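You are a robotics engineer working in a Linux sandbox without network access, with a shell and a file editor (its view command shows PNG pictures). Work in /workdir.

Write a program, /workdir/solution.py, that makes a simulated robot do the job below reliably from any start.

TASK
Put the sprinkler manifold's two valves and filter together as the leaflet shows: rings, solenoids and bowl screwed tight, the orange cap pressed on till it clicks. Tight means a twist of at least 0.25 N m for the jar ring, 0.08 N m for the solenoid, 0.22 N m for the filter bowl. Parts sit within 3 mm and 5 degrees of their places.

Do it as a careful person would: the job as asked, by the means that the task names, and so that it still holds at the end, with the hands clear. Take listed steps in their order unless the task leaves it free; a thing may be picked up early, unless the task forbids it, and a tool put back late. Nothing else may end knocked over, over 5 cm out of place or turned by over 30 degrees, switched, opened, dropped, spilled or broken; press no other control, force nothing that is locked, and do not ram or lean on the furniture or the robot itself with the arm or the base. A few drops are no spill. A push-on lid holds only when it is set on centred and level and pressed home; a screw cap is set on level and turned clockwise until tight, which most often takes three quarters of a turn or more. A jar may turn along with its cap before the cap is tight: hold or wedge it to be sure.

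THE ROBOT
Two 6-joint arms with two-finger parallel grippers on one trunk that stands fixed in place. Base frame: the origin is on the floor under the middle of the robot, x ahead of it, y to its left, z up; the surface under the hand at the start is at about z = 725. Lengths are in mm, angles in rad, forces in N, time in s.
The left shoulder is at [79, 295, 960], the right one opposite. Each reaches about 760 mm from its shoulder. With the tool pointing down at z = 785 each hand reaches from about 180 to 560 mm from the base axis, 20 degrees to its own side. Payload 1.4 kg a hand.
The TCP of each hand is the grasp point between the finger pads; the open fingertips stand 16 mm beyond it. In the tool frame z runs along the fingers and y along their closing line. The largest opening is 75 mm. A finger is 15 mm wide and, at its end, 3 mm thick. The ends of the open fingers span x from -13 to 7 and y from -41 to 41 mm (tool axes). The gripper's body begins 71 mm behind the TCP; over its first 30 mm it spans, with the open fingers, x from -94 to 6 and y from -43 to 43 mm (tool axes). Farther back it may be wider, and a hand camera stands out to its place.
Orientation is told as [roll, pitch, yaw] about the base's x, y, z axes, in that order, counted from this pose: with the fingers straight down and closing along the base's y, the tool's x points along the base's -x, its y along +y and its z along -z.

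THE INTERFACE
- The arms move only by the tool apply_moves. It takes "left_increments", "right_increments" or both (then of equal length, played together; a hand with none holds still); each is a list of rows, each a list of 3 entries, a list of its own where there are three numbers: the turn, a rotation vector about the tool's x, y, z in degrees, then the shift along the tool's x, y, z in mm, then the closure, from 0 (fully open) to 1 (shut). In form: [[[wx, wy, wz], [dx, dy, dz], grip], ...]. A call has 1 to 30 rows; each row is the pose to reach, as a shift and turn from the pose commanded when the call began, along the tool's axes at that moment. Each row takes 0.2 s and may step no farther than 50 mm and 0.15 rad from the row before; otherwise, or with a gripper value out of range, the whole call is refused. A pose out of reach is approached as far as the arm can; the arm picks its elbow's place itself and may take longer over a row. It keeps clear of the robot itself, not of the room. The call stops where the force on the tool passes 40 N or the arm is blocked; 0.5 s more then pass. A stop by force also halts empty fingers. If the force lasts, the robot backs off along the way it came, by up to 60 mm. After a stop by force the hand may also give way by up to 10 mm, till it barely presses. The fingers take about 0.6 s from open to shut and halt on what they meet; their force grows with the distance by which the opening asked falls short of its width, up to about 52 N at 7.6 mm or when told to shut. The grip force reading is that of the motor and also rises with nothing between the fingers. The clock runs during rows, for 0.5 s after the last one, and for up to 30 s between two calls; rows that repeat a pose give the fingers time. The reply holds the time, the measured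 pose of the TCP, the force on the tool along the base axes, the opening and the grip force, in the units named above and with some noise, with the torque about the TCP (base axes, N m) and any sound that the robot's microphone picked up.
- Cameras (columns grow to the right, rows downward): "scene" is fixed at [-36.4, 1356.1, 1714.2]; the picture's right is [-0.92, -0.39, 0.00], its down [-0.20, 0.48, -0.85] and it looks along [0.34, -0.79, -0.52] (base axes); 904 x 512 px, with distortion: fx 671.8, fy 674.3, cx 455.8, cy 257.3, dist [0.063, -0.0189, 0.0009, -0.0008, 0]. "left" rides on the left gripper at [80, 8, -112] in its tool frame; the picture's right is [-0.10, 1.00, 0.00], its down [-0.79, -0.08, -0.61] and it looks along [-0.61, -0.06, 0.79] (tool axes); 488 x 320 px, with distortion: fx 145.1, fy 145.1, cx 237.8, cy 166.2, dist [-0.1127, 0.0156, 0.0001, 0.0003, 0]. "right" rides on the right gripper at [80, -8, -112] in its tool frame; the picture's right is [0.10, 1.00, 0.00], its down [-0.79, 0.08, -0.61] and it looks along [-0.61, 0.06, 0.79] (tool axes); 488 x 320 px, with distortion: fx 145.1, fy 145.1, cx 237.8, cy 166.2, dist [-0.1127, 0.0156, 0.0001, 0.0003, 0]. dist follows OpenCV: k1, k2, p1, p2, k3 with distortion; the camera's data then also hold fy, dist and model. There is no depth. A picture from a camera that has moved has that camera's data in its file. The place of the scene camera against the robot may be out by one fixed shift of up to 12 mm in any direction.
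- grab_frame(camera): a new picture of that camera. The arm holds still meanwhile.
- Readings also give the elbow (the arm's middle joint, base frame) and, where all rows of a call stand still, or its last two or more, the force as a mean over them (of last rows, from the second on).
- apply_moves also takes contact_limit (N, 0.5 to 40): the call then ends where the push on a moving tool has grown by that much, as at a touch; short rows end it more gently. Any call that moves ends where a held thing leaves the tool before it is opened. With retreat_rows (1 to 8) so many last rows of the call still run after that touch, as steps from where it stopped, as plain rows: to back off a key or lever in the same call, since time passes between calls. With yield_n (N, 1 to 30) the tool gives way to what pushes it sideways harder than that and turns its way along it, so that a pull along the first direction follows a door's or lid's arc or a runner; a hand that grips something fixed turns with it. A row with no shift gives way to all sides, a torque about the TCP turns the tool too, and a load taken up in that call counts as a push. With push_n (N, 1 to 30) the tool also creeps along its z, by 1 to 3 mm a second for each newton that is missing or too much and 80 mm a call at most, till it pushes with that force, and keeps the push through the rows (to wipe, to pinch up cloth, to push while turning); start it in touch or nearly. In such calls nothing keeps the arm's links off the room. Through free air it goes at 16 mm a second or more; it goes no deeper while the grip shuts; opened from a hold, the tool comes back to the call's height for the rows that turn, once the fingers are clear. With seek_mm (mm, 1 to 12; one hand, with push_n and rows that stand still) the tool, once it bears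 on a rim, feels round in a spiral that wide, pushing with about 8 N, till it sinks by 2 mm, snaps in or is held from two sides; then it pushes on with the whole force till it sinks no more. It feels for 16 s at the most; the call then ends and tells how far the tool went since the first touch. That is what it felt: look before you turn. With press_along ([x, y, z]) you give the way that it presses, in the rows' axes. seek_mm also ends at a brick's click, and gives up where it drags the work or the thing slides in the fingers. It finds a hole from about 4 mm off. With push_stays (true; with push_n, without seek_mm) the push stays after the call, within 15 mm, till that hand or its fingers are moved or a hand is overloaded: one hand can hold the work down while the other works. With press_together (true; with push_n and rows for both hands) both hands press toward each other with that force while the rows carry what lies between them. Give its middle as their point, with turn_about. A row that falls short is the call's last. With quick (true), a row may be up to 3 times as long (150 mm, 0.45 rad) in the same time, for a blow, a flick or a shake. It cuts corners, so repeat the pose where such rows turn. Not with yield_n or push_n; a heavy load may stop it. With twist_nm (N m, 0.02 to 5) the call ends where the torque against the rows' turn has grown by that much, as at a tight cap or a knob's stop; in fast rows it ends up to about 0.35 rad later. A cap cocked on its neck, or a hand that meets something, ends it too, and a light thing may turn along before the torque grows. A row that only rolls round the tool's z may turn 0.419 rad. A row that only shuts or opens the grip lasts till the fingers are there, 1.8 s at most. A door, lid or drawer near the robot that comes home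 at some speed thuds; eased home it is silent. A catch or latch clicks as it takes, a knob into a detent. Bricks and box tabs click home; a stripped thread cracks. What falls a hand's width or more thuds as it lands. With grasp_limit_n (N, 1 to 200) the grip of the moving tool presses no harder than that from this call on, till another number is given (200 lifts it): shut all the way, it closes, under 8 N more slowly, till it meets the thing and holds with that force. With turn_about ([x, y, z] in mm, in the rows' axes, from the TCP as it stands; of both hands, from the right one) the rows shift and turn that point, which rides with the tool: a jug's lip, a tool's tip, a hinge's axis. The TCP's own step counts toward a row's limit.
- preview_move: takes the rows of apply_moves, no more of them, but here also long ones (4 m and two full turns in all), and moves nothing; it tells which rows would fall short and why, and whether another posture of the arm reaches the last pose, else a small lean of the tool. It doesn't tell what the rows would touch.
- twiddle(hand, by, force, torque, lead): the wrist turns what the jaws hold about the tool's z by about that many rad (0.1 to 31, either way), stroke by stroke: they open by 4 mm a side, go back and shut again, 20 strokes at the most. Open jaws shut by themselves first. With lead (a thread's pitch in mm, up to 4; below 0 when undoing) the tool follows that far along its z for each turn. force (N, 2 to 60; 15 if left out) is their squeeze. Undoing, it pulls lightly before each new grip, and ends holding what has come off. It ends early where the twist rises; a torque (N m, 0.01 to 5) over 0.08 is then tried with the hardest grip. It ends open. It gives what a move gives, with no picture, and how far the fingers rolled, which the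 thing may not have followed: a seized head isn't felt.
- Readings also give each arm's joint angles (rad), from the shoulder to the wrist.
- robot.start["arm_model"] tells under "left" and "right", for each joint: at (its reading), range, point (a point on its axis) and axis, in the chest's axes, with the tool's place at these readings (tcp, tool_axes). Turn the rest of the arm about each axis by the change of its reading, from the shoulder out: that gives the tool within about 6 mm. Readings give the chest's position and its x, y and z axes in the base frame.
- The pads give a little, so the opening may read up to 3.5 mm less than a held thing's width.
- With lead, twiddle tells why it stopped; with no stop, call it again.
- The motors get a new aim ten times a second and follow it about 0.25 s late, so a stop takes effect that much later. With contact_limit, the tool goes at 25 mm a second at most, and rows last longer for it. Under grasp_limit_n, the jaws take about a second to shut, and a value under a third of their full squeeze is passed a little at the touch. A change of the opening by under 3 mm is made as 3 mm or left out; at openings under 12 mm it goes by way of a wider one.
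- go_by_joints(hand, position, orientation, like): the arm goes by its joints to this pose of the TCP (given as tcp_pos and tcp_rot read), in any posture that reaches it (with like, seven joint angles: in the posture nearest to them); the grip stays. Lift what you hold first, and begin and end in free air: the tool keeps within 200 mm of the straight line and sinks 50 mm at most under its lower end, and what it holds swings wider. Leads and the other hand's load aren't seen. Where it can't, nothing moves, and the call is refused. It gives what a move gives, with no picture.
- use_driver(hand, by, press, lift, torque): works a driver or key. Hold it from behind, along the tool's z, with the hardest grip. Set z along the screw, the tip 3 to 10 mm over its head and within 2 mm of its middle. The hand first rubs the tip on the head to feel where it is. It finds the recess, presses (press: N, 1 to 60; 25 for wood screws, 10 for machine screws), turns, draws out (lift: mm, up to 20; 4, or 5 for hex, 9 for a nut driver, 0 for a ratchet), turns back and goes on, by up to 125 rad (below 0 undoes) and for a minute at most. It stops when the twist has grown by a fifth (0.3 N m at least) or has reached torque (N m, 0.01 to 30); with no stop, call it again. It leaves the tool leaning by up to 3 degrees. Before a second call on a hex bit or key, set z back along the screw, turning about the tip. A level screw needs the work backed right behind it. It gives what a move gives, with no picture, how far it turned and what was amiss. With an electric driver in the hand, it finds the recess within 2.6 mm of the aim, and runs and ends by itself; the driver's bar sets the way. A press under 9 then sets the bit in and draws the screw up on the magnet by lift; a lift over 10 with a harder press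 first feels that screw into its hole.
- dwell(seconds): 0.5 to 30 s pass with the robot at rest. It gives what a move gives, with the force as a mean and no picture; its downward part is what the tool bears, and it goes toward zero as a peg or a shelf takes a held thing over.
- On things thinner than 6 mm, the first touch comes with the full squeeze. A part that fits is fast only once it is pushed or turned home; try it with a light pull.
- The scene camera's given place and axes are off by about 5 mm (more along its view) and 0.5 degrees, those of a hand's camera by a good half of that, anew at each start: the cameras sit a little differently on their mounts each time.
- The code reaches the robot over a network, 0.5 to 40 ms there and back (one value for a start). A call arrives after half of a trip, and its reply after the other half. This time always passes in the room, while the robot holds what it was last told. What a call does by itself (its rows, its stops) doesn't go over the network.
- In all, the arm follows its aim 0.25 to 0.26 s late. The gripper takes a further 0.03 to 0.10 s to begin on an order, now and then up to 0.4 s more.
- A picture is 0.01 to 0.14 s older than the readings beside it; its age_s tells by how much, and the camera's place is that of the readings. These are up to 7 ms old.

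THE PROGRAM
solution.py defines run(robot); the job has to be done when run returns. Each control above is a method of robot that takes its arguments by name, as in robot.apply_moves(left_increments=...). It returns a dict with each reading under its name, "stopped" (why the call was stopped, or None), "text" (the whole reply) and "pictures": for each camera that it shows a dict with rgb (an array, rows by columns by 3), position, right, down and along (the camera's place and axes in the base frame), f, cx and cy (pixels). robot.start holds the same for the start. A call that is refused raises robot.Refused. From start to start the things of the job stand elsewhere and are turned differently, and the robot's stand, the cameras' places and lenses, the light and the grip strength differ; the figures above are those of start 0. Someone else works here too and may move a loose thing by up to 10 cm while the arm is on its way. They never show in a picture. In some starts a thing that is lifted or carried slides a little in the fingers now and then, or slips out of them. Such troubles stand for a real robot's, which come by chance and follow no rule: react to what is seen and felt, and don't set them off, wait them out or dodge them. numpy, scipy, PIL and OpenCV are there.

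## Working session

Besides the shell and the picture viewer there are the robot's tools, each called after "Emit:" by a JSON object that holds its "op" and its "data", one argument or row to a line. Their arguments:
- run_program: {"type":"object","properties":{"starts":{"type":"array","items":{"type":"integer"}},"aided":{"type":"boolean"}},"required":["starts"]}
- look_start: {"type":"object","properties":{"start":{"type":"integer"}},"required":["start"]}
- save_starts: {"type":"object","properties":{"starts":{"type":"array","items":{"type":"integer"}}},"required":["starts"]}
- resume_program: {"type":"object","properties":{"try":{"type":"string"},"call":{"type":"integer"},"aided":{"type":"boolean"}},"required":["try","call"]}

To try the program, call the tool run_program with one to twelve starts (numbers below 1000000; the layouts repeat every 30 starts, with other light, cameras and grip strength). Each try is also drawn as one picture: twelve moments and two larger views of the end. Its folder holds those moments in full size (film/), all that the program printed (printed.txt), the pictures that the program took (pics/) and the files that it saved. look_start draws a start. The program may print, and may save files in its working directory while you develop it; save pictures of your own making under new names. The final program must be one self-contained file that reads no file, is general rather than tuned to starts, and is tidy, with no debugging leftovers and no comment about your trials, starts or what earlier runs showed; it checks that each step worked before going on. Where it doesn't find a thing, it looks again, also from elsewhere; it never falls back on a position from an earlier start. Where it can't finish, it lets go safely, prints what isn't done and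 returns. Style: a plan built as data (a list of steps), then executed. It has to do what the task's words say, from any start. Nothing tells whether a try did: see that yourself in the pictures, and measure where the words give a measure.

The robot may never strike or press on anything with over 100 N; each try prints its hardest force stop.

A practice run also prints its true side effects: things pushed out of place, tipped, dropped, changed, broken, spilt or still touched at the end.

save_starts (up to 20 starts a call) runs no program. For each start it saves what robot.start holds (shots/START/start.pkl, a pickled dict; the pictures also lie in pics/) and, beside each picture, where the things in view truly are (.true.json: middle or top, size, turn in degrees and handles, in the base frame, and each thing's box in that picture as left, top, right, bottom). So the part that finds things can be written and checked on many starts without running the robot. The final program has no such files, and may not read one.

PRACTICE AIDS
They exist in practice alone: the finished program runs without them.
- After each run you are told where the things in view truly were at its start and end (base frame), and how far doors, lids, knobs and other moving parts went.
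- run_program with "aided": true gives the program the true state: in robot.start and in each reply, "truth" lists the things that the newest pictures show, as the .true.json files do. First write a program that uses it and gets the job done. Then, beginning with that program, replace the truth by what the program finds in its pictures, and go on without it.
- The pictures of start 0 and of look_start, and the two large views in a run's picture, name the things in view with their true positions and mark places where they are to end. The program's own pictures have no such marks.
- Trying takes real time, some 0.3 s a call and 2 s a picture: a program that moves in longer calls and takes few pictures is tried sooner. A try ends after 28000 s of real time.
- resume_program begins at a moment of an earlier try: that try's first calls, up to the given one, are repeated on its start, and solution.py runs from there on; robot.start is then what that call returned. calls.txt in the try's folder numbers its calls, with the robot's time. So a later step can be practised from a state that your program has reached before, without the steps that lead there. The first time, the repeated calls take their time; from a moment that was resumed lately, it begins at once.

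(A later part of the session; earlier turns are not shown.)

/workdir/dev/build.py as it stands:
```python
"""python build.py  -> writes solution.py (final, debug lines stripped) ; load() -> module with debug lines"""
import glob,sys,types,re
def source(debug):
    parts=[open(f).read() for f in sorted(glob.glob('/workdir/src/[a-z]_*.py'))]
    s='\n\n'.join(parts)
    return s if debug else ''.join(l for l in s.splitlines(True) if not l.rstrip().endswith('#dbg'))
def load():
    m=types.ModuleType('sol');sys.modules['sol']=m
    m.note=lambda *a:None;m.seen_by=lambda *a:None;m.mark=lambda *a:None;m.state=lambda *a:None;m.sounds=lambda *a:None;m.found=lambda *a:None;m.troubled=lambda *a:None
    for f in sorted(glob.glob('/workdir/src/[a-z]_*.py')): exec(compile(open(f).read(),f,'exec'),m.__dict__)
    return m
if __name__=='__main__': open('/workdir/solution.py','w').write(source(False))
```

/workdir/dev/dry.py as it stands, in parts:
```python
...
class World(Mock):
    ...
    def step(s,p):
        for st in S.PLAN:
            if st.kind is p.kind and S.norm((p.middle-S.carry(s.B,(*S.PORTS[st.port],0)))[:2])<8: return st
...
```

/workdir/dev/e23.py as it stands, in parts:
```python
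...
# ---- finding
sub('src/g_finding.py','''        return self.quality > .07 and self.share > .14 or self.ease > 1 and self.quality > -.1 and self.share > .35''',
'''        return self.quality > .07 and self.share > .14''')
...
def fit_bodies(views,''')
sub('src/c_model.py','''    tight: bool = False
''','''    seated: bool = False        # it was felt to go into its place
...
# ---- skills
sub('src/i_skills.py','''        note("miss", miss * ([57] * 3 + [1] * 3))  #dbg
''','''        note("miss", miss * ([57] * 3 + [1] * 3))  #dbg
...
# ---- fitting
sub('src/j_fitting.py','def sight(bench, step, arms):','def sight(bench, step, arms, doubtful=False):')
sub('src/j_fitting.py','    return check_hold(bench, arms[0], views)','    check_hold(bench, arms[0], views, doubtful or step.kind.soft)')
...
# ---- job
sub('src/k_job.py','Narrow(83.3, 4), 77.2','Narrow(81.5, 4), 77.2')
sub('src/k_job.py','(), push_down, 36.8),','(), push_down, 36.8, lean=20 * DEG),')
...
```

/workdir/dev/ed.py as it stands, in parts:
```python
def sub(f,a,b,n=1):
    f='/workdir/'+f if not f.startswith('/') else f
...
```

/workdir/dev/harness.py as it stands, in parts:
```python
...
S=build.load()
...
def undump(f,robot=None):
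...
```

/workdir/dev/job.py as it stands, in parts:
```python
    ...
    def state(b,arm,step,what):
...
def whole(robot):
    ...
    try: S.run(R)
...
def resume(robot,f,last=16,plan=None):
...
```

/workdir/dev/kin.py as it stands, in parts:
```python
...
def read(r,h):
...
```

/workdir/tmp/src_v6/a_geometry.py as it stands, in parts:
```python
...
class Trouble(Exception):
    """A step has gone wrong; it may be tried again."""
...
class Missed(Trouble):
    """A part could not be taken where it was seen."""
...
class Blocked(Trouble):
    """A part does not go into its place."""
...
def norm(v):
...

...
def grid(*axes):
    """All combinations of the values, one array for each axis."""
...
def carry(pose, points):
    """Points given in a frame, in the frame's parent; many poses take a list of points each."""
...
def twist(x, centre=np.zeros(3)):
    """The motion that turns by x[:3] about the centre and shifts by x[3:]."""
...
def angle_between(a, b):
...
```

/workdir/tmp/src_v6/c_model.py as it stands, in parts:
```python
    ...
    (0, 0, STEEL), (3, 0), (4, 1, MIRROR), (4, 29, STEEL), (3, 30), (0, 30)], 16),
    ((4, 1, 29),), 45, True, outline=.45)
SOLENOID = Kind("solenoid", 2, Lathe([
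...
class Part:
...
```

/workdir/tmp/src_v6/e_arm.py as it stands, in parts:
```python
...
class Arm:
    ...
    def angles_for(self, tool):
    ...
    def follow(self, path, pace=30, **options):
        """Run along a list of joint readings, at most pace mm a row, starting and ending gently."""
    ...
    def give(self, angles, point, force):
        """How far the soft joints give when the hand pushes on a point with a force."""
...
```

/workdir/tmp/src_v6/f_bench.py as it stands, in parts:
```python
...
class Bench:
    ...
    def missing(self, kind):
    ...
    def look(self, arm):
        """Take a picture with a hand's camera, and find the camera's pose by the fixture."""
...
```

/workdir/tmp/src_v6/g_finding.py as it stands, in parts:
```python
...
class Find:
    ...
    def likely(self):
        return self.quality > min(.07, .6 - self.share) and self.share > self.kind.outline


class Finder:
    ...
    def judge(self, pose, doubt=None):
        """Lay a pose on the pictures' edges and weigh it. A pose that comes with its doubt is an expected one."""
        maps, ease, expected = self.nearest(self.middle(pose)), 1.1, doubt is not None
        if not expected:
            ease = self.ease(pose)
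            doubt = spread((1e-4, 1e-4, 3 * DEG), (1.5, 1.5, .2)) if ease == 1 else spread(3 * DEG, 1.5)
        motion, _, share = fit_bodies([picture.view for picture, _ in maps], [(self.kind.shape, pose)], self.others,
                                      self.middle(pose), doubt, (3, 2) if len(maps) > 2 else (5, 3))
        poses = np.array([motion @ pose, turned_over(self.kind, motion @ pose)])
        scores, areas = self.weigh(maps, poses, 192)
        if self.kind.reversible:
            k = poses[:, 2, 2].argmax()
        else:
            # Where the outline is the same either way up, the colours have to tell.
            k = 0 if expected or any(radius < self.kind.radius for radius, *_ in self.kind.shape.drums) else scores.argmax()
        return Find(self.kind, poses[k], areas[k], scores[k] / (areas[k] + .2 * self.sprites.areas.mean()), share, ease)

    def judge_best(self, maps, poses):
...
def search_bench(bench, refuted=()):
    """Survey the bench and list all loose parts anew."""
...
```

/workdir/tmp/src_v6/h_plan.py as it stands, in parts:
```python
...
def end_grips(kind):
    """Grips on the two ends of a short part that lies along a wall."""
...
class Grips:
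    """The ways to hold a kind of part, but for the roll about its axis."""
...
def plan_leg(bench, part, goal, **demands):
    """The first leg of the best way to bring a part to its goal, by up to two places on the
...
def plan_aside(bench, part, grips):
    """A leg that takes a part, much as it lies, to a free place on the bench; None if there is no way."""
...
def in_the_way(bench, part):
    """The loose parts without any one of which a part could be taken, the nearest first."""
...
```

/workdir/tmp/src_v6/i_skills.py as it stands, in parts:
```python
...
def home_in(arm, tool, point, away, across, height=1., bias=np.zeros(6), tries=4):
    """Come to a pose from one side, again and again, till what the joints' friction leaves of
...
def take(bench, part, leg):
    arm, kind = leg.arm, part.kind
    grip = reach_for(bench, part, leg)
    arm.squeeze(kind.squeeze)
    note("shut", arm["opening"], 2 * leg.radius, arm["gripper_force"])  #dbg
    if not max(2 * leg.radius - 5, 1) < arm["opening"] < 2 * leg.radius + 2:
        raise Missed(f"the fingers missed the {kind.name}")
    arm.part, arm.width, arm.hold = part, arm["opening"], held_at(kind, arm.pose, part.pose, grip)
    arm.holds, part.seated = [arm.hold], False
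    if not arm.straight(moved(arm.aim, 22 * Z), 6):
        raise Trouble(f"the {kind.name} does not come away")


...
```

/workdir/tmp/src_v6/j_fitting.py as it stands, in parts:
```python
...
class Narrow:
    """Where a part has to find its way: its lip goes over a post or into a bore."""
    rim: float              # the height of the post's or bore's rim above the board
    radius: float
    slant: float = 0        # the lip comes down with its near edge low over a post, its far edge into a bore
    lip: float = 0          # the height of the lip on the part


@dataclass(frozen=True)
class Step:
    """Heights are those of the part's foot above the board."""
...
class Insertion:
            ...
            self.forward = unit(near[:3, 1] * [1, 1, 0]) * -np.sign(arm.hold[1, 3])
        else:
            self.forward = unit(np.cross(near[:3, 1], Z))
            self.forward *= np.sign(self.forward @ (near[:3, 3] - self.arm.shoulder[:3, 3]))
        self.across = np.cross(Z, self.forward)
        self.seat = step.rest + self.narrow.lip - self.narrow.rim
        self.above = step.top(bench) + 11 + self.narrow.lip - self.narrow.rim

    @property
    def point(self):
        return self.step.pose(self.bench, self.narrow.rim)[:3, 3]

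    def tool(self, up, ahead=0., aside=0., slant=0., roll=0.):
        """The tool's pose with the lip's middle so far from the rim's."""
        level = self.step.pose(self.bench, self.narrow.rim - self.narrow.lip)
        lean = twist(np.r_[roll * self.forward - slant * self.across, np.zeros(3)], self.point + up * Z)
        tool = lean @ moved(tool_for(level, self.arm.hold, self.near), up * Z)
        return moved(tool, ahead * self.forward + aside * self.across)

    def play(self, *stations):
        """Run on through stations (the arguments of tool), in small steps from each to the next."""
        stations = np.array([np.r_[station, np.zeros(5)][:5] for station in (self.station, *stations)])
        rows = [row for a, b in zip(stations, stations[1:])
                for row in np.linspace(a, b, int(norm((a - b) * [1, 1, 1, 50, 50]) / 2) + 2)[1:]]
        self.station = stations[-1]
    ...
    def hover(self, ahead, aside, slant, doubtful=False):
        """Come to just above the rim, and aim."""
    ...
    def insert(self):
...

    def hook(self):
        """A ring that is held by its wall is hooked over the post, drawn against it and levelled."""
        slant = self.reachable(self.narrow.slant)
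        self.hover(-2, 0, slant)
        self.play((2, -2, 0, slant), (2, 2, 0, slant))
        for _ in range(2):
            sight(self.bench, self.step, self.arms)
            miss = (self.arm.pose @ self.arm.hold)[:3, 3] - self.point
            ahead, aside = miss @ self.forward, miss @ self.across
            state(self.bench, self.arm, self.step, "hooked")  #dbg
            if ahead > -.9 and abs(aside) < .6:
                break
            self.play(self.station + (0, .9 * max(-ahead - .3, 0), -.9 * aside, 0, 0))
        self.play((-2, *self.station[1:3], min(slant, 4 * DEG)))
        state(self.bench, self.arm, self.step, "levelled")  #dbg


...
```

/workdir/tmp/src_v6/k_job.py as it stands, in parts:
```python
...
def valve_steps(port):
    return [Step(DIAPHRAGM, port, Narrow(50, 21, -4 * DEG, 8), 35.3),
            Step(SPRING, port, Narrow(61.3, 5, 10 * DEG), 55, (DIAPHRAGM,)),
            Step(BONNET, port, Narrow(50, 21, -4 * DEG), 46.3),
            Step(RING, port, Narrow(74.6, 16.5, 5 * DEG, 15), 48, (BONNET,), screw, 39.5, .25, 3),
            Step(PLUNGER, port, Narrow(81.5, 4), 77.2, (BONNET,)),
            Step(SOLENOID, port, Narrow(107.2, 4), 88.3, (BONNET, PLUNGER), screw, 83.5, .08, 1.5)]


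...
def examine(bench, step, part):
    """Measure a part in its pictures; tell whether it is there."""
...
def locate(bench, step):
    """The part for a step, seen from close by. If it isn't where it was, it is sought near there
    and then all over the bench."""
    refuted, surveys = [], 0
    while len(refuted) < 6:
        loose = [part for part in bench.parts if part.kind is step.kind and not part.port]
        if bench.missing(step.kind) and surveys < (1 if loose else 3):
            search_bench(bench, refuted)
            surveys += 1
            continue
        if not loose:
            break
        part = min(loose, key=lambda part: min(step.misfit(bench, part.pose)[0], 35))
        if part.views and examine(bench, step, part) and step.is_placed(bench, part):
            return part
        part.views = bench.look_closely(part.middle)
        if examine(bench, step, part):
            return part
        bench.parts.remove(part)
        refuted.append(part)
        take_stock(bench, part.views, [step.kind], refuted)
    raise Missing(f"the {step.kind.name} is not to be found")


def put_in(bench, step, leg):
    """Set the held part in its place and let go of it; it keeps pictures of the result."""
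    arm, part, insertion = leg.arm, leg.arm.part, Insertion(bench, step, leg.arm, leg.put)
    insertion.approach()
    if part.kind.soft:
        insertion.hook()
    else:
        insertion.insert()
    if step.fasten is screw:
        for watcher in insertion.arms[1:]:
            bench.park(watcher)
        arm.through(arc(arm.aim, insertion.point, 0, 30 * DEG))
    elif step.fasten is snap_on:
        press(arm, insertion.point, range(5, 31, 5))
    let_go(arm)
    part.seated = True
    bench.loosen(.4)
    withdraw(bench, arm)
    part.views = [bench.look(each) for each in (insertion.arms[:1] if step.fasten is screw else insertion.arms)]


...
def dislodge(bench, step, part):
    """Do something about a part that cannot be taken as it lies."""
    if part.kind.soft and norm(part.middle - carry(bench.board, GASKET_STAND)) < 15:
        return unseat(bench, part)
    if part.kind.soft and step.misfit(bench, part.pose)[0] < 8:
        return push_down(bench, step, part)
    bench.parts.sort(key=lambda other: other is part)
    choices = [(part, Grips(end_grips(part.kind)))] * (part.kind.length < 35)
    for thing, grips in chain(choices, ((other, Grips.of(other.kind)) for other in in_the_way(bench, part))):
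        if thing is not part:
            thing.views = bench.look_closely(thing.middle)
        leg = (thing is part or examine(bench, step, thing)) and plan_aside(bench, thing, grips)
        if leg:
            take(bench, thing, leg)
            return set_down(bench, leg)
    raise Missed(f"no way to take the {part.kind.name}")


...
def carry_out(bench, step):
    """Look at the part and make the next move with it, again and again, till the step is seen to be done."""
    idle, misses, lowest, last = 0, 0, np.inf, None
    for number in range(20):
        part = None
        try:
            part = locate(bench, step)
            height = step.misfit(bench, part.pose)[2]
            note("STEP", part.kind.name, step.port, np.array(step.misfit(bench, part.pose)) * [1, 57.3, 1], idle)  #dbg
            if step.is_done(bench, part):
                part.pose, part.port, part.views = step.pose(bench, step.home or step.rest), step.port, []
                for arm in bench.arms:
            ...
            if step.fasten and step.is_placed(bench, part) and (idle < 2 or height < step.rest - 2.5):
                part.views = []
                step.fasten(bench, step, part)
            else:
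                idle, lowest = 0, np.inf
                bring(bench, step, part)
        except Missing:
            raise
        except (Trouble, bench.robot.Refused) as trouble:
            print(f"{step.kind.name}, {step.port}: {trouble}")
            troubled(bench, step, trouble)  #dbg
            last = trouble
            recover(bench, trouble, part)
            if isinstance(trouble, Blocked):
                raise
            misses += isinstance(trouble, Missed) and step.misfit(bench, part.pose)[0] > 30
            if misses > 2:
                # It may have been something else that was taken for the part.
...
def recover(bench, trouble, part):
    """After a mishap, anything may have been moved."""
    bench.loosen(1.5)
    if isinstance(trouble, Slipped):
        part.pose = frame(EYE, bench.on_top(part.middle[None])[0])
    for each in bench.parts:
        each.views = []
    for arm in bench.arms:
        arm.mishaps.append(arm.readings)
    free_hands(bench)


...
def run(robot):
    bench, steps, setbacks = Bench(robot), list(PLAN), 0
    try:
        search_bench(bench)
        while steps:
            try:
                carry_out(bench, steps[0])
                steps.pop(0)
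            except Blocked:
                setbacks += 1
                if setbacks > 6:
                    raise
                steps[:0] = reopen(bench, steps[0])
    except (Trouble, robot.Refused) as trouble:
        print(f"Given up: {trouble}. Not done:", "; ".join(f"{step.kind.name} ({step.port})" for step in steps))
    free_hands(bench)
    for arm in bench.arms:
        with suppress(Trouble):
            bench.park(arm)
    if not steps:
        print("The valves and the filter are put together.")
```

```bash
cd /workdir/dev; cat ed.py; cat > /tmp/e1.py <<'EOF'
from ed import *
sub('src/k_job.py','''    choices = [(part, Grips(end_grips(part.kind)))] * (part.kind.length < 35)
''','''    choices = [(part, Grips(end_grips(part.kind)))] if part.kind.length < 35 else []
''')
sub('src/k_job.py','Step(PLUNGER, port, Narrow(81.5, 4), 77.2, (BONNET,)),','Step(PLUNGER, port, Narrow(81.5, 4, hidden=True), 77.2, (BONNET,)),')
sub('src/k_job.py','''        insertion.hook()
    else:
''','''        insertion.hook()
    elif step.narrow.hidden:
        insertion.feel()
    else:
''')
sub('src/j_fitting.py','''    lip: float = 0          # the height of the lip on the part
''','''    lip: float = 0          # the height of the lip on the part
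    hidden: bool = False    # it is a hole out of sight, in the bottom of a wider bore
''')
sub('src/j_fitting.py','''    def hook(self):
''','''    def touch(self, up, place):
        """Set the lip down on a bottom of about this height with a light push; tell where it has got to."""
        self.play((up + 6, *self.station[1:3]), (up + 6, *place))
        self.home_in((up + 2.5, *place), .7, 9, 2)
        angles = self.arm.angles_for(twist(self.bias, self.point) @ self.tool(up - 2, *place))
        if not self.arm.follow([angles, angles + self.arm.give(angles, self.point, -5 * Z)], 2):
            raise Trouble("the hand was stopped")
        state(self.bench, self.arm, self.step, f"touch {place}")  #dbg
        return np.array([self.forward, self.across, Z]) @ (self.lip - self.point)

    def feel(self):
        """Find a hidden hole by touch: first feel how deep the bottom is beside it, then try
        the likeliest place that is left, again and again, till the part sinks deeper than that."""
        self.hover(0, 0, 0)
        places = np.stack(grid(np.arange(-5, 5.1, .5), np.arange(-3, 3.1, .5)), 1)
        touches = [self.touch(0, (0, 3.2))]
        for _ in range(14):
            bottom = min(max(touch[2] for touch in touches), 2.5)
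            odds = np.exp(-norm((places - (-.5, 0)) / (3, 1.8)) ** 2)
            for *place, up in touches:
                near = .9 * np.exp(-(norm(places - place) / 1.4) ** 4)
                odds *= near + .02 if up < bottom - 2.5 else 1 - near
            touches.append(self.touch(bottom, places[odds.argmax()]))
            if touches[-1][2] < min(bottom, 1) - 2.5:
                return
        raise Blocked(f"the {self.step.kind.name} does not go in")

    def hook(self):
''')
sub('src/j_fitting.py','''    @property
    def depth(self):
        """How far the lip is below the rim."""
        lip = carry(self.arm.pose @ self.arm.hold, self.narrow.lip * Z)
        return self.point[2] - lip[2]
''','''    @property
    def lip(self):
        return carry(self.arm.pose @ self.arm.hold, self.narrow.lip * Z)

    @property
    def depth(self):
        """How far the lip is below the rim."""
        return self.point[2] - self.lip[2]
''')
sub('src/i_skills.py','''        raise Missed(f"the fingers missed the {kind.name}")
    arm.part, arm.width''','''        raise Missed(f"the fingers missed the {kind.name}")
    bench.look(arm)
    arm.part, arm.width''')
EOF
python /tmp/e1.py; sed -n 1,175p ../src/f_bench.py
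```

```text
def sub(f,a,b,n=1):
    f='/workdir/'+f if not f.startswith('/') else f
    s=open(f).read();assert s.count(a)>=1,(f,a);open(f,'w').write(s.replace(a,b) if n==0 else s.replace(a,b,n))
def cut(f,a,b,new=''):
    p=f'/workdir/src/{f}.py';s=open(p).read();i=s.index(a);j=s.index(b,i) if b else len(s);open(p,'w').write(s[:i]+new+s[j:])
# ---------------------------------------------------------------- the bench: looking and getting about

LINK = Lathe([(0, -40, MIRROR), (42, -40), (42, 40), (0, 40)])
UNSEEN = [(Box((-300, 230), (-360, 360), (-12, 95)), frame())]
CAMERA_NOISE = spread(.03 * DEG, .12)


def find_board(pictures):
    """The board's rough pose: a wooden oblong with a dark middle, on green, in the fixed camera."""
    view, cell = View(pictures["scene"]), 4
    xs, ys = np.arange(100, 1100, cell), np.arange(-800, 700, cell)
    pixels = view.project(np.stack(grid(xs, ys, [BOARD_TOP]), 1))
    red, green, blue = np.log(view.sample(pixels) + 10).T
    warmth = np.clip(2 * red - green - blue, -.2, .8) * view.shows(pixels)
    top = np.dstack([warmth.reshape(len(xs), -1), .5 * np.clip(green, 3.8, 4.8).reshape(len(xs), -1)])
    best = (-np.inf, None)
    for heading in np.arange(-24, 25, 3) * DEG:
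        x, y, _ = (np.stack(grid(np.arange(-65, 66), np.arange(-100, 101), [0]), 1) * cell @ turn(Z, heading)).T
        wood = (abs(x) < BOARD_HALF[0]) & (abs(y) < BOARD_HALF[1])
        dark = (abs(x - 35) < 48) & (abs(y) < 122)
        rim = (abs(x + 15) < BOARD_HALF[0] + 15) & (abs(y) < BOARD_HALF[1] + 20) & ~wood
        wood &= ~dark
        pattern = np.stack([wood / wood.sum() - .6 * rim / rim.sum() - .4 * dark / dark.sum(),
                            .4 * wood / wood.sum() - .4 * dark / dark.sum()], 1).reshape(131, 201, 2)
        score = cv2.matchTemplate(top.astype(np.float32), pattern.astype(np.float32), cv2.TM_CCORR)
        i, j = np.unravel_index(score.argmax(), score.shape)
        if score[i, j] > best[0]:
            best = score[i, j], frame(turn(Z, heading), (xs[i + 65], ys[j + 100], BOARD_TOP))
    return best[1]


def likeness(seen, expected):
    ratio = np.log((seen + 12) / (expected + 12))
    light = ratio.mean(-1, keepdims=True)
    return np.exp(-.5 * ((light[..., 0] / .45) ** 2 + (norm(ratio - light) / .18) ** 2))


def search(score, mean, covariance, rounds, draws, random):
    """The cross-entropy method: draw, keep the best and draw again around them."""
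    for _ in range(rounds):
        tries = np.vstack([mean, random.multivariate_normal(mean, covariance, draws, method="eigh")])
        scores = score(tries)
        best = tries[np.argsort(-scores)[:draws // 8]]
        mean, covariance = best[:draws // 16].mean(0), .2 * covariance + .9 * np.cov(best.T)
    return best[0], scores.max()


@cache
def part_balls(kind):
    """Balls along the rims and flanks of a part."""
    balls = []
    for radius, _, low, high in kind.shape.drums:
        z, a = grid(np.linspace(low + 1, high - 1, int((high - low) / 14) + 2),
                    np.linspace(0, 2 * np.pi, int(radius / 2) + 4, endpoint=False))
        balls.append(np.c_[(radius - 1) * np.cos(a), (radius - 1) * np.sin(a), z, 1 + 0 * z])
    return np.vstack(balls)


class Bench:
    """What is known of the board, the manifold, the parts and the two arms."""

    def __init__(self, robot):
        self.robot = robot
        self.arms = [Arm(robot, hand) for hand in SIDES]
        self.board = find_board(robot.start["pictures"])
        self.manifold, self.manifold_doubt = self.board, spread(0, 0)
        self.parts, self.surveyed = [], False
        self.loosen(.6)
        self.random = np.random.default_rng(0)

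    def other(self, arm):
        return self.arms[arm is self.arms[0]]

    def missing(self, kind):
        return kind.count - sum(part.kind is kind for part in self.parts)

    def loosen(self, play):
        """The manifold may have shifted between its cleats, and the board on the table."""
        self.manifold_doubt = self.manifold_doubt + spread((1e-5, 1e-5, play / 150), (play, play, 1e-3))
        for arm in self.arms:
            arm.calibration.loosen(play)

    def fixture(self, *skipped):
        """The board, the manifold and the parts that are fitted to it."""
        return (placed(self.board, BOARD) + placed(self.manifold, MANIFOLD)
                + [p.body for p in self.parts if p.port and p not in skipped])

    def scenery(self, *skipped):
        """The table and the loose parts."""
        skipped += tuple(arm.part for arm in self.arms)
        return placed(self.board, TABLE) + [p.body for p in self.parts if not p.port and p not in skipped]

    def all_but(self, *skipped):
        return self.fixture(*skipped) + self.scenery(*skipped)

    def arm_bodies(self, arm):
        return arm.bodies(arm.pose) + [(LINK, shift(*p)) for p in arm.link_balls(arm.readings)]

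    def obstacles(self, *skipped):
        return self.all_but(*skipped) + placed(self.board, SURROUNDINGS + ([] if self.surveyed else UNSEEN))

    def on_floor(self, points):
        """The places on the board or the table below some points."""
        local = carry(inverse(self.board), points)
        local[..., 2] = np.where((abs(local[..., :2]) < BOARD_HALF).all(-1), 0, -BOARD_THICK)
        return carry(self.board, local)

    def on_top(self, points):
        """The places where things would land if they fell at some points."""
        eye = self.board[:3, 3] + 1e5 * Z
        rays = unit(points - eye)
        return eye + rays * cast(placed(self.board, TABLE) + self.fixture(), eye, rays)[0][:, None]

    # ---- looking

    def look(self, arm):
        """Take a picture with a hand's camera, and find the camera's pose by the fixture."""
        view = View(self.robot.grab_frame(camera=arm.hand)["pictures"][arm.hand])
        expected = view.pose = arm.calibration.camera(arm.readings)
        doubt = arm.calibration.doubt(arm.readings) + CAMERA_NOISE
        others = self.scenery() + [(a.part.body[0], a.pose @ a.hold) for a in self.arms if a.part]
        view.hands = arm.bodies(arm.pose) + self.arm_bodies(self.other(arm))
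        view.balance(self.fixture() + others)
        fits = []
        for more, wanted in ((0, .33), (4, .25), (15, 0)):
            fits.append((*self.fit_camera(arm, view, expected, doubt + spread(more * DEG / 5, more), others), more))
            if max(fit[0] for fit in fits) > wanted:
                break
        share, pose, manifold_motion, before, after, more = max(fits, key=lambda fit: fit[0] - fit[-1] / 300)
        view.trusted = share > .25
        view.pose = pose if view.trusted else expected
        if view.trusted:
            for each in self.arms:
                each.calibration.loosen(more * (share > fits[0][0] + .1))
            # What the picture alone says is what the fit has gained over the prediction.
            stiffness = np.linalg.inv(before[:6, :6])
            noise = np.linalg.inv(np.linalg.inv(after[:6, :6]) - .9999 * stiffness)
            step = untwist(pose @ inverse(expected), expected[:3, 3])
            seen = twist(step + noise @ stiffness @ step, expected[:3, 3]) @ expected
            arm.calibration.learn(arm.readings, seen, noise + CAMERA_NOISE)
            self.shift_manifold(manifold_motion, after[6:, 6:])
        view.hands[:len(PALM) + 2] = arm.bodies(view.pose @ inverse(arm.mount))
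        seen_by(self, arm, view, locals())  #dbg
        return view

    def fit_camera(self, arm, view, expected, doubt, others):
        """Fit the camera and the manifold together: the share of the outline that was found, the
        camera's pose, the manifold's motion, and the doubt about both before and after."""
        view.pose, middle = expected, self.manifold[:3, 3]
        before = np.block([[doubt, np.zeros((6, 6))], [np.zeros((6, 6)), self.manifold_doubt]])
        blur = view.focal[0] * np.sqrt(np.trace(doubt[:3, :3]) + np.trace(doubt[3:, 3:]) / 200 ** 2)
        if blur > 6:
            self.place_roughly(view, doubt, others)
        for reach in (8, 5, 3) if blur > 4 else (5, 3):
            view.hands[:len(PALM) + 2] = arm.bodies(view.pose @ inverse(arm.mount))
            edges = find_edges(view, self.fixture(), others, reach)
            if edges is None:
                return 0, expected, frame(), before, before
            slopes = np.c_[-edges.slopes(view.eye), edges.slopes(middle) * (edges.owners >= len(BOARD))[:, None]]
            prior = np.r_[untwist(expected @ inverse(view.pose), view.eye), np.zeros(6)]
            x, information, share = fit_edges([edges], slopes, prior, before * 3, reach)
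            view.pose = twist(x[:6], view.eye) @ view.pose
        return share, view.pose, twist(x[6:], middle), before, np.linalg.inv(information / 3 + np.linalg.inv(before))

    def shift_manifold(self, motion, doubt):
        self.manifold, self.manifold_doubt = motion @ self.manifold, doubt
        for part in self.parts:
            if part.port:
                part.pose = motion @ part.pose

    def place_roughly(self, view, doubt, others):
        """Bring the camera near its pose by the colours of the board, the manifold and the table."""
        pixels = view.pixels(6)
        rays = view.rays(pixels)
        depth, colours, _ = cast(self.fixture() + others, view.eye, rays)Traceback (most recent call last):
  File "/tmp/e1.py", line 1, in <module>
    from ed import *
ModuleNotFoundError: No module named 'ed'
```

```bash
cd /workdir/dev; cp /tmp/e1.py e1.py; python e1.py; cat > e2.py <<'EOF'
from ed import *
sub('src/f_bench.py','''        self.parts, self.surveyed = [], False
''','''        self.parts, self.surveyed = [], False
        self.goodwill = 0.      # toward faint finds; it grows as a part is sought in vain
''')
sub('src/g_finding.py','''        return Find(self.kind, poses[k], areas[k], scores[k] / (areas[k] + .2 * self.sprites.areas.mean()), share, ease)
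''','''        quality, goodwill = scores[k] / (areas[k] + .2 * self.sprites.areas.mean()), self.bench.goodwill * (not expected)
        return Find(self.kind, poses[k], areas[k], quality + goodwill, share + goodwill, ease)
''')
sub('src/c_model.py','45, True, outline=.45)','45, True, outline=.4)')
sub('src/g_finding.py','min(.07, .6 - self.share)','min(.07, .54 - self.share)')
sub('src/k_job.py','''        if bench.missing(step.kind) and surveys < (1 if loose else 3):
            search_bench(bench, refuted)
''','''        if bench.missing(step.kind) and surveys < (1 if loose else 4):
            search_bench(bench, refuted if surveys % 2 else ())
            bench.goodwill = min(bench.goodwill + .04 * bool(bench.missing(step.kind)), .12)
''')
sub('src/k_job.py','''        refuted.append(part)
        take_stock''','''        refuted.append(part)
        bench.goodwill = min(bench.goodwill + .04, .12)
        take_stock''')
sub('src/k_job.py','''    idle, misses, lowest, last = 0, 0, np.inf, None
''','''    idle, misses, lowest, last, bench.goodwill = 0, 0, np.inf, None, 0.
''')
sub('src/k_job.py','''        except (Trouble, bench.robot.Refused) as trouble:
            print''','''        except Exception as trouble:
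            print''')
sub('src/k_job.py','''    if isinstance(trouble, Slipped):
        part.pose''','''    if isinstance(trouble, Slipped) and part:
        part.pose''')
sub('src/k_job.py','''    except (Trouble, robot.Refused) as trouble:
        print(f"Given up''','''    except Exception as trouble:
        print(f"Given up''')
EOF
python e2.py; cat > ../solution.py <<'EOF'
import sys; sys.path.insert(0,'/workdir/dev')
import job
def run(robot): job.resume(robot,'/workdir/runs/024_start31/cases/0508_begin.pkl',last=10)
EOF
ls ../runs/024_start31/cases | grep begin; grep -n "^50[6-9]" ../runs/024_start31/calls.txt | cut -c1-150; cat t47.py
```

```text
0032_begin.pkl
0063_begin.pkl
0097_begin.pkl
0135_begin.pkl
0165_begin.pkl
0194_begin.pkl
0228_begin.pkl
0372_begin.pkl
0508_begin.pkl
0544_begin.pkl
0587_begin.pkl
0708_begin.pkl
506:506 865.2 s grab_frame
507:507 867.7 s apply_moves
508:508 867.7 s grab_frame
509:509 872.1 s apply_moves
from harness import *
import glob
ims=[];L=[];half=float(sys.argv[1])
for a in sys.argv[2:]:
    r,n=a.split(':');fs=sorted(glob.glob(f'../runs/{r.split("_")[0].zfill(3)}_start{r.split("_")[1]}/cases/*.pkl'));f=[x for x in fs if 'begin' not in x and int(x.split('/')[-1][:4])<=int(n)][-1];c=undump(f);p=c['part']
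    for v in c['views'][:2]:
        ims+=[closeup(v,p.middle,half,190),closeup(v,p.middle,half,190,[p.body])];L+=[f"{r}:{c['n']} t{c['truth']['tilt'] if c['truth'] else ''}",f'{np.degrees(S.angle_between(p.axis,S.Z)):.0f}']
sheet(ims,8,'/workdir/tmp/a.jpg',L)
```

Emit:
{"op": "resume_program", "data": {
  "try": "024_start31",
  "call": 508,
  "aided": true
}}

```text
start 31: the program ran to its end; ended at 1006 s after 85 calls; force stops 0; side effects: none; picture: runs/025_start31/film.png
truly, at the start (base frame, mm): diaphragm middle [510.0, 177.0, 750.0], turned -90.0 degrees; spring middle [518.0, -202.0, 746.0], turned -132.0 degrees; bonnet middle [398.0, 66.0, 748.0], turned -178.0 degrees; plunger middle [427.0, -62.0, 740.0], turned -23.0 degrees; diaphragm middle [425.0, 180.0, 738.0], turned 83.0 degrees; spring middle [470.0, 17.0, 746.0], turned -84.0 degrees; bonnet middle [603.0, 103.0, 760.0], turned -19.0 degrees; plunger middle [415.0, -101.0, 740.0], turned 35.0 degrees; gasket middle [582.0, -312.0, 747.0], turned -90.0 degrees; filter screen middle [563.0, -370.0, 772.0], turned 2.0 degrees; jar ring middle [711.0, 214.0, 744.0], turned 170.0 degrees; solenoid middle [419.0, -152.0, 738.0], turned 147.0 degrees; jar ring middle [678.0, 96.0, 746.0], turned -90.0 degrees; solenoid middle [406.0, -347.0, 738.0], turned -166.0 degrees; filter bowl middle [688.0, -369.0, 759.0], turned -79.0 degrees; flush cap middle [471.0, -349.0, 744.0], turned -135.0 degrees
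truly, at the end (base frame, mm): bonnet middle [631.0, -186.0, 807.0], turned 134.0 degrees; plunger middle [631.0, -99.0, 829.0], turned -52.0 degrees; bonnet middle [631.0, -99.0, 807.0], turned -28.0 degrees; plunger middle [632.0, -186.0, 829.0], turned 0.0 degrees; gasket middle [582.0, -312.0, 747.0], turned -90.0 degrees; filter screen middle [563.0, -370.0, 772.0], turned 2.0 degrees; jar ring middle [631.0, -186.0, 786.0], turned 104.0 degrees; solenoid middle [419.0, -152.0, 738.0], turned 147.0 degrees; jar ring middle [630.0, -100.0, 786.0], turned -150.0 degrees; solenoid middle [406.0, -347.0, 738.0], turned -166.0 degrees; filter bowl middle [691.0, -369.0, 759.0], turned -26.0 degrees; flush cap middle [471.0, -349.0, 744.0], turned -135.0 degrees; sprinkler manifold middle [635.0, -100.0, 762.0], turned -89.0 degrees; manifold board middle [590.0, -100.0, 738.0], turned -90.0 degrees; manifold leaflet middle [854.0, -82.0, 858.0], turned -91.0 degrees; folded teal t-shirt middle [576.0, -577.0, 777.0], turned -90.0 degrees
```

```bash
cd /workdir/dev; cut -c1-170 ../runs/025_start31/trace.txt | grep -v -E "^[0-9]+ (guide|miss)" | head -90
```

```text
508 BEGIN 8 plunger middle valve t 0
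511 look left share 0.57 fits 1 step [ 0.05  0.11 -0.02  1.07  0.25 -0.23] man [ 0.6   0.01 -0.16]
514 look left share 0.63 fits 1 step [0.04 0.16 0.11 0.5  1.94 0.17] man [ 0.58 -0.   -0.3 ]
514 examine plunger (-163,38,3.1) t0 q0.18 sh0.63 e1.00 TRUE t0 err(0.0,-0.5,0.1)
514 STEP plunger middle valve [206.41   0.01 -11.96] 0
514 plan plunger [('right', 55, 25.9, [0.0, -0.0, 1.0, 628.0, -103.9, 814.2])]
519 look right share 0.53 fits 1 step [-0.39  0.87 -0.25 -2.76 -2.89 -1.58] man [ 0.53  0.21 -0.32]
519 reach plunger (-163,39,3.2) t0 q0.33 sh0.62 e1.00 rival1.0 d1.6 TRUE t0 err(0.3,1.1,0.2)
519 refit plunger 3 [ 0.07  0.   -0.   -0.24  0.33  0.42] 0.62
523 shut 6.5 8 47.7
524 look right share 0.44 fits 1 step [-0.35  0.8  -0.04 -3.25 -1.23 -1.74] man [ 0.49  0.38 -0.3 ]
528 look right share 0.5 fits 1 step [ 0.08 -0.21  0.2   0.08  1.49  0.63] man [ 0.63  0.18 -0.43]
529 look left share 0.49 fits 1 step [ 0.05 -0.08  0.03 -0.42  0.25  0.91] man [ 0.66  0.14 -0.37]
529 hold [10. -2. -0.  4.  5.  4.  4.]  [-0.11 -1.23  0.21 -0.52]
529 held err [-0.15 -0.01 -0.34] tilt 1 1
532 look right share 0.49 fits 1 step [-0.16 -0.01 -0.17  0.24  0.08 -0.08] man [ 0.73 -0.01 -0.31]
533 look left share 0.49 fits 1 step [ 0.   -0.05  0.04 -0.15 -0.04  0.07] man [ 0.72  0.05 -0.26]
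533 hold [ 4. -2. -1.  1.  0. -0. -2.]  [-0.04 -0.81  0.23 -0.31]
533 held err [-0.08 -0.5  -1.26] tilt 1 1
537 entry [ 1.41 -0.26 85.64 -0.05  0.06] lag [ 0.22 -0.01  0.63]
541 touch (0, 3.2) [-0.39  2.77 79.03 -0.57 -0.01] lag [ -8.    -2.33 -11.95]
545 touch [-0.5  0. ] [ 0.47 -0.3  77.19 -0.15 -0.4 ] lag [ -7.97  -1.78 -12.86]
549 touch [-1.5  0. ] [-1.16  0.86 74.98  0.07 -0.21] lag [ -7.78  -3.72 -10.24]
553 look right share 0.5 fits 1 step [-0.08  0.01 -0.1   0.74 -0.52 -0.62] man [0.73 0.35 0.01]
554 look left share 0.48 fits 1 step [-0.03 -0.03 -0.04  0.19 -0.34 -0.56] man [0.75 0.56 0.08]
554 examine plunger (41,1,93.5) t2 q0.41 sh0.66 e1.10 TRUE t0 err(-0.1,0.2,1.5)
554 STEP plunger middle valve [ 0.63  2.18 78.53] 0
554 BEGIN 9 plunger right valve t 0
557 look right share 0.53 fits 1 step [-0.07  0.08  0.04  0.71 -0.8   0.34] man [ 0.58  0.39 -0.14]
559 look right share 0.59 fits 1 step [-0.13  0.33 -0.25  0.86 -0.04  0.12] man [ 0.53  0.4  -0.41]
559 examine plunger (-175,-1,2.9) t0 q0.12 sh0.50 e1.00 TRUE t0 err(0.5,0.1,-0.1)
559 STEP plunger right valve [231.91   0.01 -12.13] 0
559 plan plunger [('right', 55, 25.9, [0.0, -0.0, 1.0, 629.2, -190.0, 814.2])]
562 look right share 0.54 fits 1 step [-0.25  0.63 -0.01 -3.22 -1.17 -1.82] man [ 0.56  0.59 -0.3 ]
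562 reach plunger (-174,0,3.0) t0 q0.35 sh0.71 e1.00 rival1.0 d1.4 TRUE t0 err(1.2,1.4,0.0)
562 refit plunger 3 [ 0.01  0.05 -0.   -0.11  0.04  0.26] 0.55
564 shut 6.2 8 47.7
565 look right share 0.52 fits 1 step [-0.21  0.49 -0.2  -1.81 -1.54 -1.48] man [ 0.57  0.81 -0.23]
569 look right share 0.47 fits 1 step [-0.22  0.3  -0.19 -1.76  0.92 -0.73] man [ 0.61  0.43 -0.26]
570 look left share 0.49 fits 1 step [ 0.09  0.18 -0.02 -1.3   0.05 -1.24] man [ 0.63  0.43 -0.14]
570 hold [ 5.  1.  0. -1. -1.  2.  1.]  [-0.   -0.41  0.96 -0.24]
570 held err [-0.24  0.64 -0.88] tilt 0 0
575 look right share 0.46 fits 1 step [ 0.13 -0.13  0.12 -0.23  0.02  0.1 ] man [ 0.59  0.45 -0.3 ]
576 look left share 0.49 fits 1 step [-0.01 -0.   -0.02 -0.19 -0.03 -0.17] man [ 0.62  0.42 -0.2 ]
576 hold [ 5. -1. -1. -0.  1.  1. -1.]  [ 0.1  -0.38  0.22 -0.45]
576 held err [ 0.38 -0.42 -0.55] tilt 0 0
580 entry [-1.27  0.   85.34  0.05 -0.03] lag [ 1.72 -0.92 -0.12]
584 touch (0, 3.2) [ 2.36  2.46 80.73 -1.   -0.13] lag [ -9.53  -1.2  -13.33]
588 touch [-0.5  0. ] [-0.12 -0.53 75.28 -0.15  0.06] lag [-7.46 -1.07 -8.97]
592 look right share 0.46 fits 1 step [-0.01  0.02 -0.03 -0.37  0.12 -0.98] man [ 0.56  0.52 -0.63]
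593 look left share 0.48 fits 1 step [-0.02 -0.08 -0.04 -0.28 -0.08  0.1 ] man [ 0.67  0.42 -0.23]
593 examine plunger (42,-86,91.4) t1 q0.48 sh0.73 e1.10 TRUE t0 err(-0.1,0.0,-0.6)
593 STEP plunger right valve [ 0.47  1.14 76.37] 0
593 wall 204 robot 193 cpu 12
```

```bash
cd /workdir/dev; cat > t80.py <<'EOF'
from harness import *
import glob
def show(f):
    c=undump(f);b,p=c['b'],c['part'];b.goodwill=0;step=S.PLAN[c['step']];t=c['truth']
    out=[]
    def found(b,part,best,views,what,finds=(),step=None):
        for x in sorted(finds,key=lambda x:-x.worth)[:6]:
            q=S.Part(part.kind,x.pose);print('  ',np.round(q.middle-t['at'],1),'t%.0f'%np.degrees(S.angle_between(q.axis,S.Z)),'a%.0f q%.2f sh%.2f e%.2f w%.1f'%(x.area,x.quality,x.share,x.ease,x.worth),x.likely)
    S.found=found;p.views=c['views'];print(f,'TRUE t',t['tilt']);S.examine(b,step,p)
for a in sys.argv[1:]:
    r,n=a.split(':');show(f'../runs/{r.split("_")[0].zfill(3)}_start{r.split("_")[1]}/cases/{int(n):04d}_examine.pkl')
EOF
python t80.py 24_31:544 24_31:587 24_35:170 24_35:175 24_35:209 24_35:213; python t47.py 25 24_31:544 24_35:175 24_35:213 24_35:209
```

```text
../runs/024_start31/cases/0544_examine.pkl TRUE t 51
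   [3.1 3.  1.2] t2 a83 q0.34 sh0.59 e1.10 w14.8 True
   [ 4.6  2.  -1.5] t1 a71 q0.30 sh0.55 e1.10 w9.7 True
   [-5.7  5.6  4.5] t32 a118 q0.11 sh0.57 e0.49 w4.5 True
   [ -5.4 -15.1   6.5] t26 a81 q0.16 sh0.52 e0.31 w1.9 True
   [-6.  12.7  6.5] t37 a82 q0.01 sh0.46 e0.38 w0.9 False
   [ 4.4  1.5 -0.6] t3 a85 q-0.06 sh0.53 e0.00 w0.0 False
../runs/024_start31/cases/0587_examine.pkl TRUE t 11
   [-1.3 -0.6  1. ] t2 a73 q0.45 sh0.70 e1.10 w22.4 True
   [-0.8 -0.5  5.1] t1 a66 q0.46 sh0.71 e1.10 w21.8 True
   [ 0.5 -0.4  5.1] t3 a53 q0.14 sh0.72 e0.85 w5.9 True
   [ 1.1 -0.2  4.9] t2 a51 q0.14 sh0.71 e0.85 w5.6 True
   [ 0.8 -0.3  6.2] t12 a49 q0.15 sh0.70 e0.69 w4.4 True
   [-0.8 -0.4  4.4] t14 a57 q0.13 sh0.66 e0.53 w3.3 True
../runs/024_start35/cases/0170_examine.pkl TRUE t 68
   [-14.2 -11.3   9.3] t1 a134 q0.03 sh0.28 e1.10 w1.8 False
   [-13.9 -11.2   9. ] t1 a137 q0.02 sh0.27 e1.10 w1.6 False
   [-13.  -10.8   8.7] t3 a137 q-0.16 sh0.26 e0.72 w-0.3 False
../runs/024_start35/cases/0175_examine.pkl TRUE t 68
   [-5.6 -5.2 -1.2] t52 a344 q0.02 sh0.43 e0.63 w5.5 False
   [-14.8  -9.3   9.3] t2 a525 q0.00 sh0.25 e1.10 w4.6 False
   [-6.3 -6.7 -0.4] t4 a333 q0.02 sh0.42 e0.54 w4.5 False
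   [-15.2 -10.1  10.2] t2 a523 q-0.00 sh0.25 e1.10 w4.1 False
   [-11.   -9.4   7.7] t2 a497 q-0.09 sh0.19 e0.63 w0.4 False
../runs/024_start35/cases/0209_examine.pkl TRUE t 68
   [ 1.7  1.4 -0.9] t86 a154 q0.02 sh0.45 e0.85 w3.7 False
   [1.5 2.6 2.6] t69 a164 q0.01 sh0.33 e0.85 w2.1 False
   [-2.2 -1.7  0.9] t75 a184 q0.03 sh0.39 e0.46 w1.9 False
   [-15.4 -10.6  10.1] t8 a495 q-0.14 sh0.24 e1.10 w-0.7 False
   [-15.5 -10.9   8. ] t3 a525 q-0.21 sh0.27 e1.10 w-3.9 False
../runs/024_start35/cases/0213_examine.pkl TRUE t 68
   [ 51.  -25.  -49.2] t90 a92 q0.08 sh0.43 e1.00 w3.5 True
   [ 44.8 -27.  -49.2] t90 a99 q0.01 sh0.33 e1.00 w1.4 False
   [ 50.7 -25.9 -49.2] t90 a84 q0.07 sh0.20 e1.00 w0.7 False
   [ 51.6 -28.4 -47.8] t78 a127 q-0.15 sh0.25 e0.28 w-0.1 False
```

View /workdir/tmp/a.jpg

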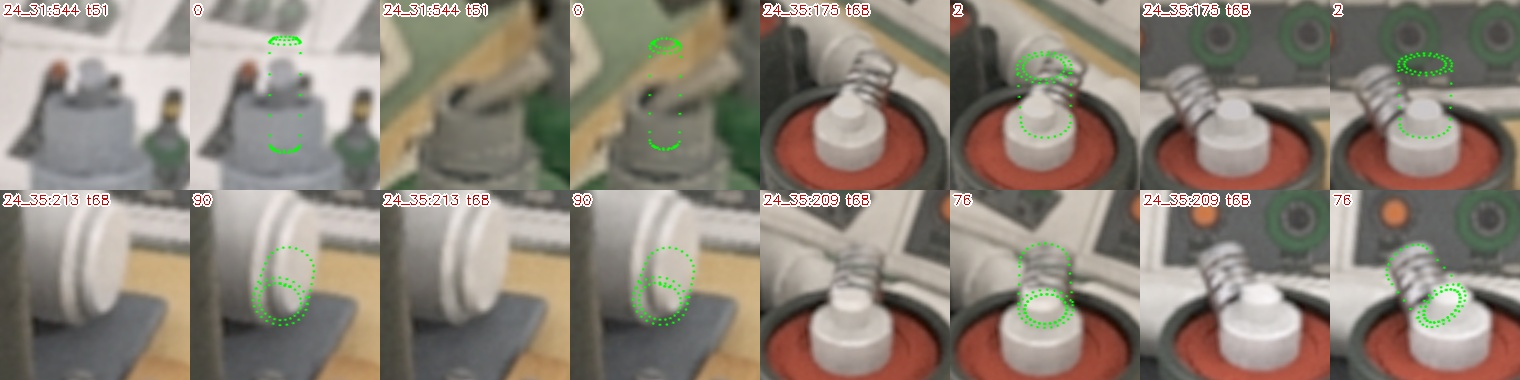

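```bash
cd /workdir/dev; cat > pack.py <<'EOF'
"""one self-contained traced solution.py"""
import glob
srcs=[(f,open(f).read()) for f in sorted(glob.glob('/workdir/src/[a-z]_*.py'))]
out=f'''import sys,types
SOURCES={srcs!r}
HARNESS={open('harness.py').read()!r}
JOB={open('job.py').read()!r}
def module(name):
    sys.modules[name]=types.ModuleType(name);return sys.modules[name]
def load():
    m=module('sol')
    for n in 'note seen_by mark state sounds found troubled'.split(): setattr(m,n,lambda *a:None)
    for f,s in SOURCES: exec(compile(s,f,'exec'),m.__dict__)
    return m
def run(robot):
    module('build').load=load
    exec(compile(HARNESS,'harness','exec'),module('harness').__dict__)
    exec(compile(JOB,'job','exec'),module('job').__dict__)
    sys.modules['job'].whole(robot)
'''
open('/workdir/solution.py','w').write(out)
EOF
cat > t81.py <<'EOF'
from harness import *
import glob
# the two branches of dislodge, on the saved states that crashed
for r in ('58','46'):
    f=sorted(glob.glob(f'../runs/024_start{r}/cases/*examine.pkl'))[-1];c=undump(f);b,p=c['b'],c['part'];b.goodwill=0;p.pose=c['best'];t=time.time()
    print(r,p.kind.name,S.PLAN[c['step']].plan_leg(b,p))
    if p.kind.length<35: print(' end',S.plan_aside(b,p,S.Grips(S.end_grips(p.kind))) is not None)
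    for o in S.in_the_way(b,p): print(' other',o.kind.name,S.plan_aside(b,o,S.Grips.of(o.kind)) is not None)
    print(time.time()-t)
EOF
python t81.py; python pack.py; rm -rf ../tmp/src_v7; cp -r ../src ../tmp/src_v7; python -c "
import ast;ast.parse(open('/workdir/solution.py').read());print('ok')"
```

```text
58 spring None
 end True
27.336476802825928
46 filter screen None
 other filter bowl True
7.406841278076172
ok
```

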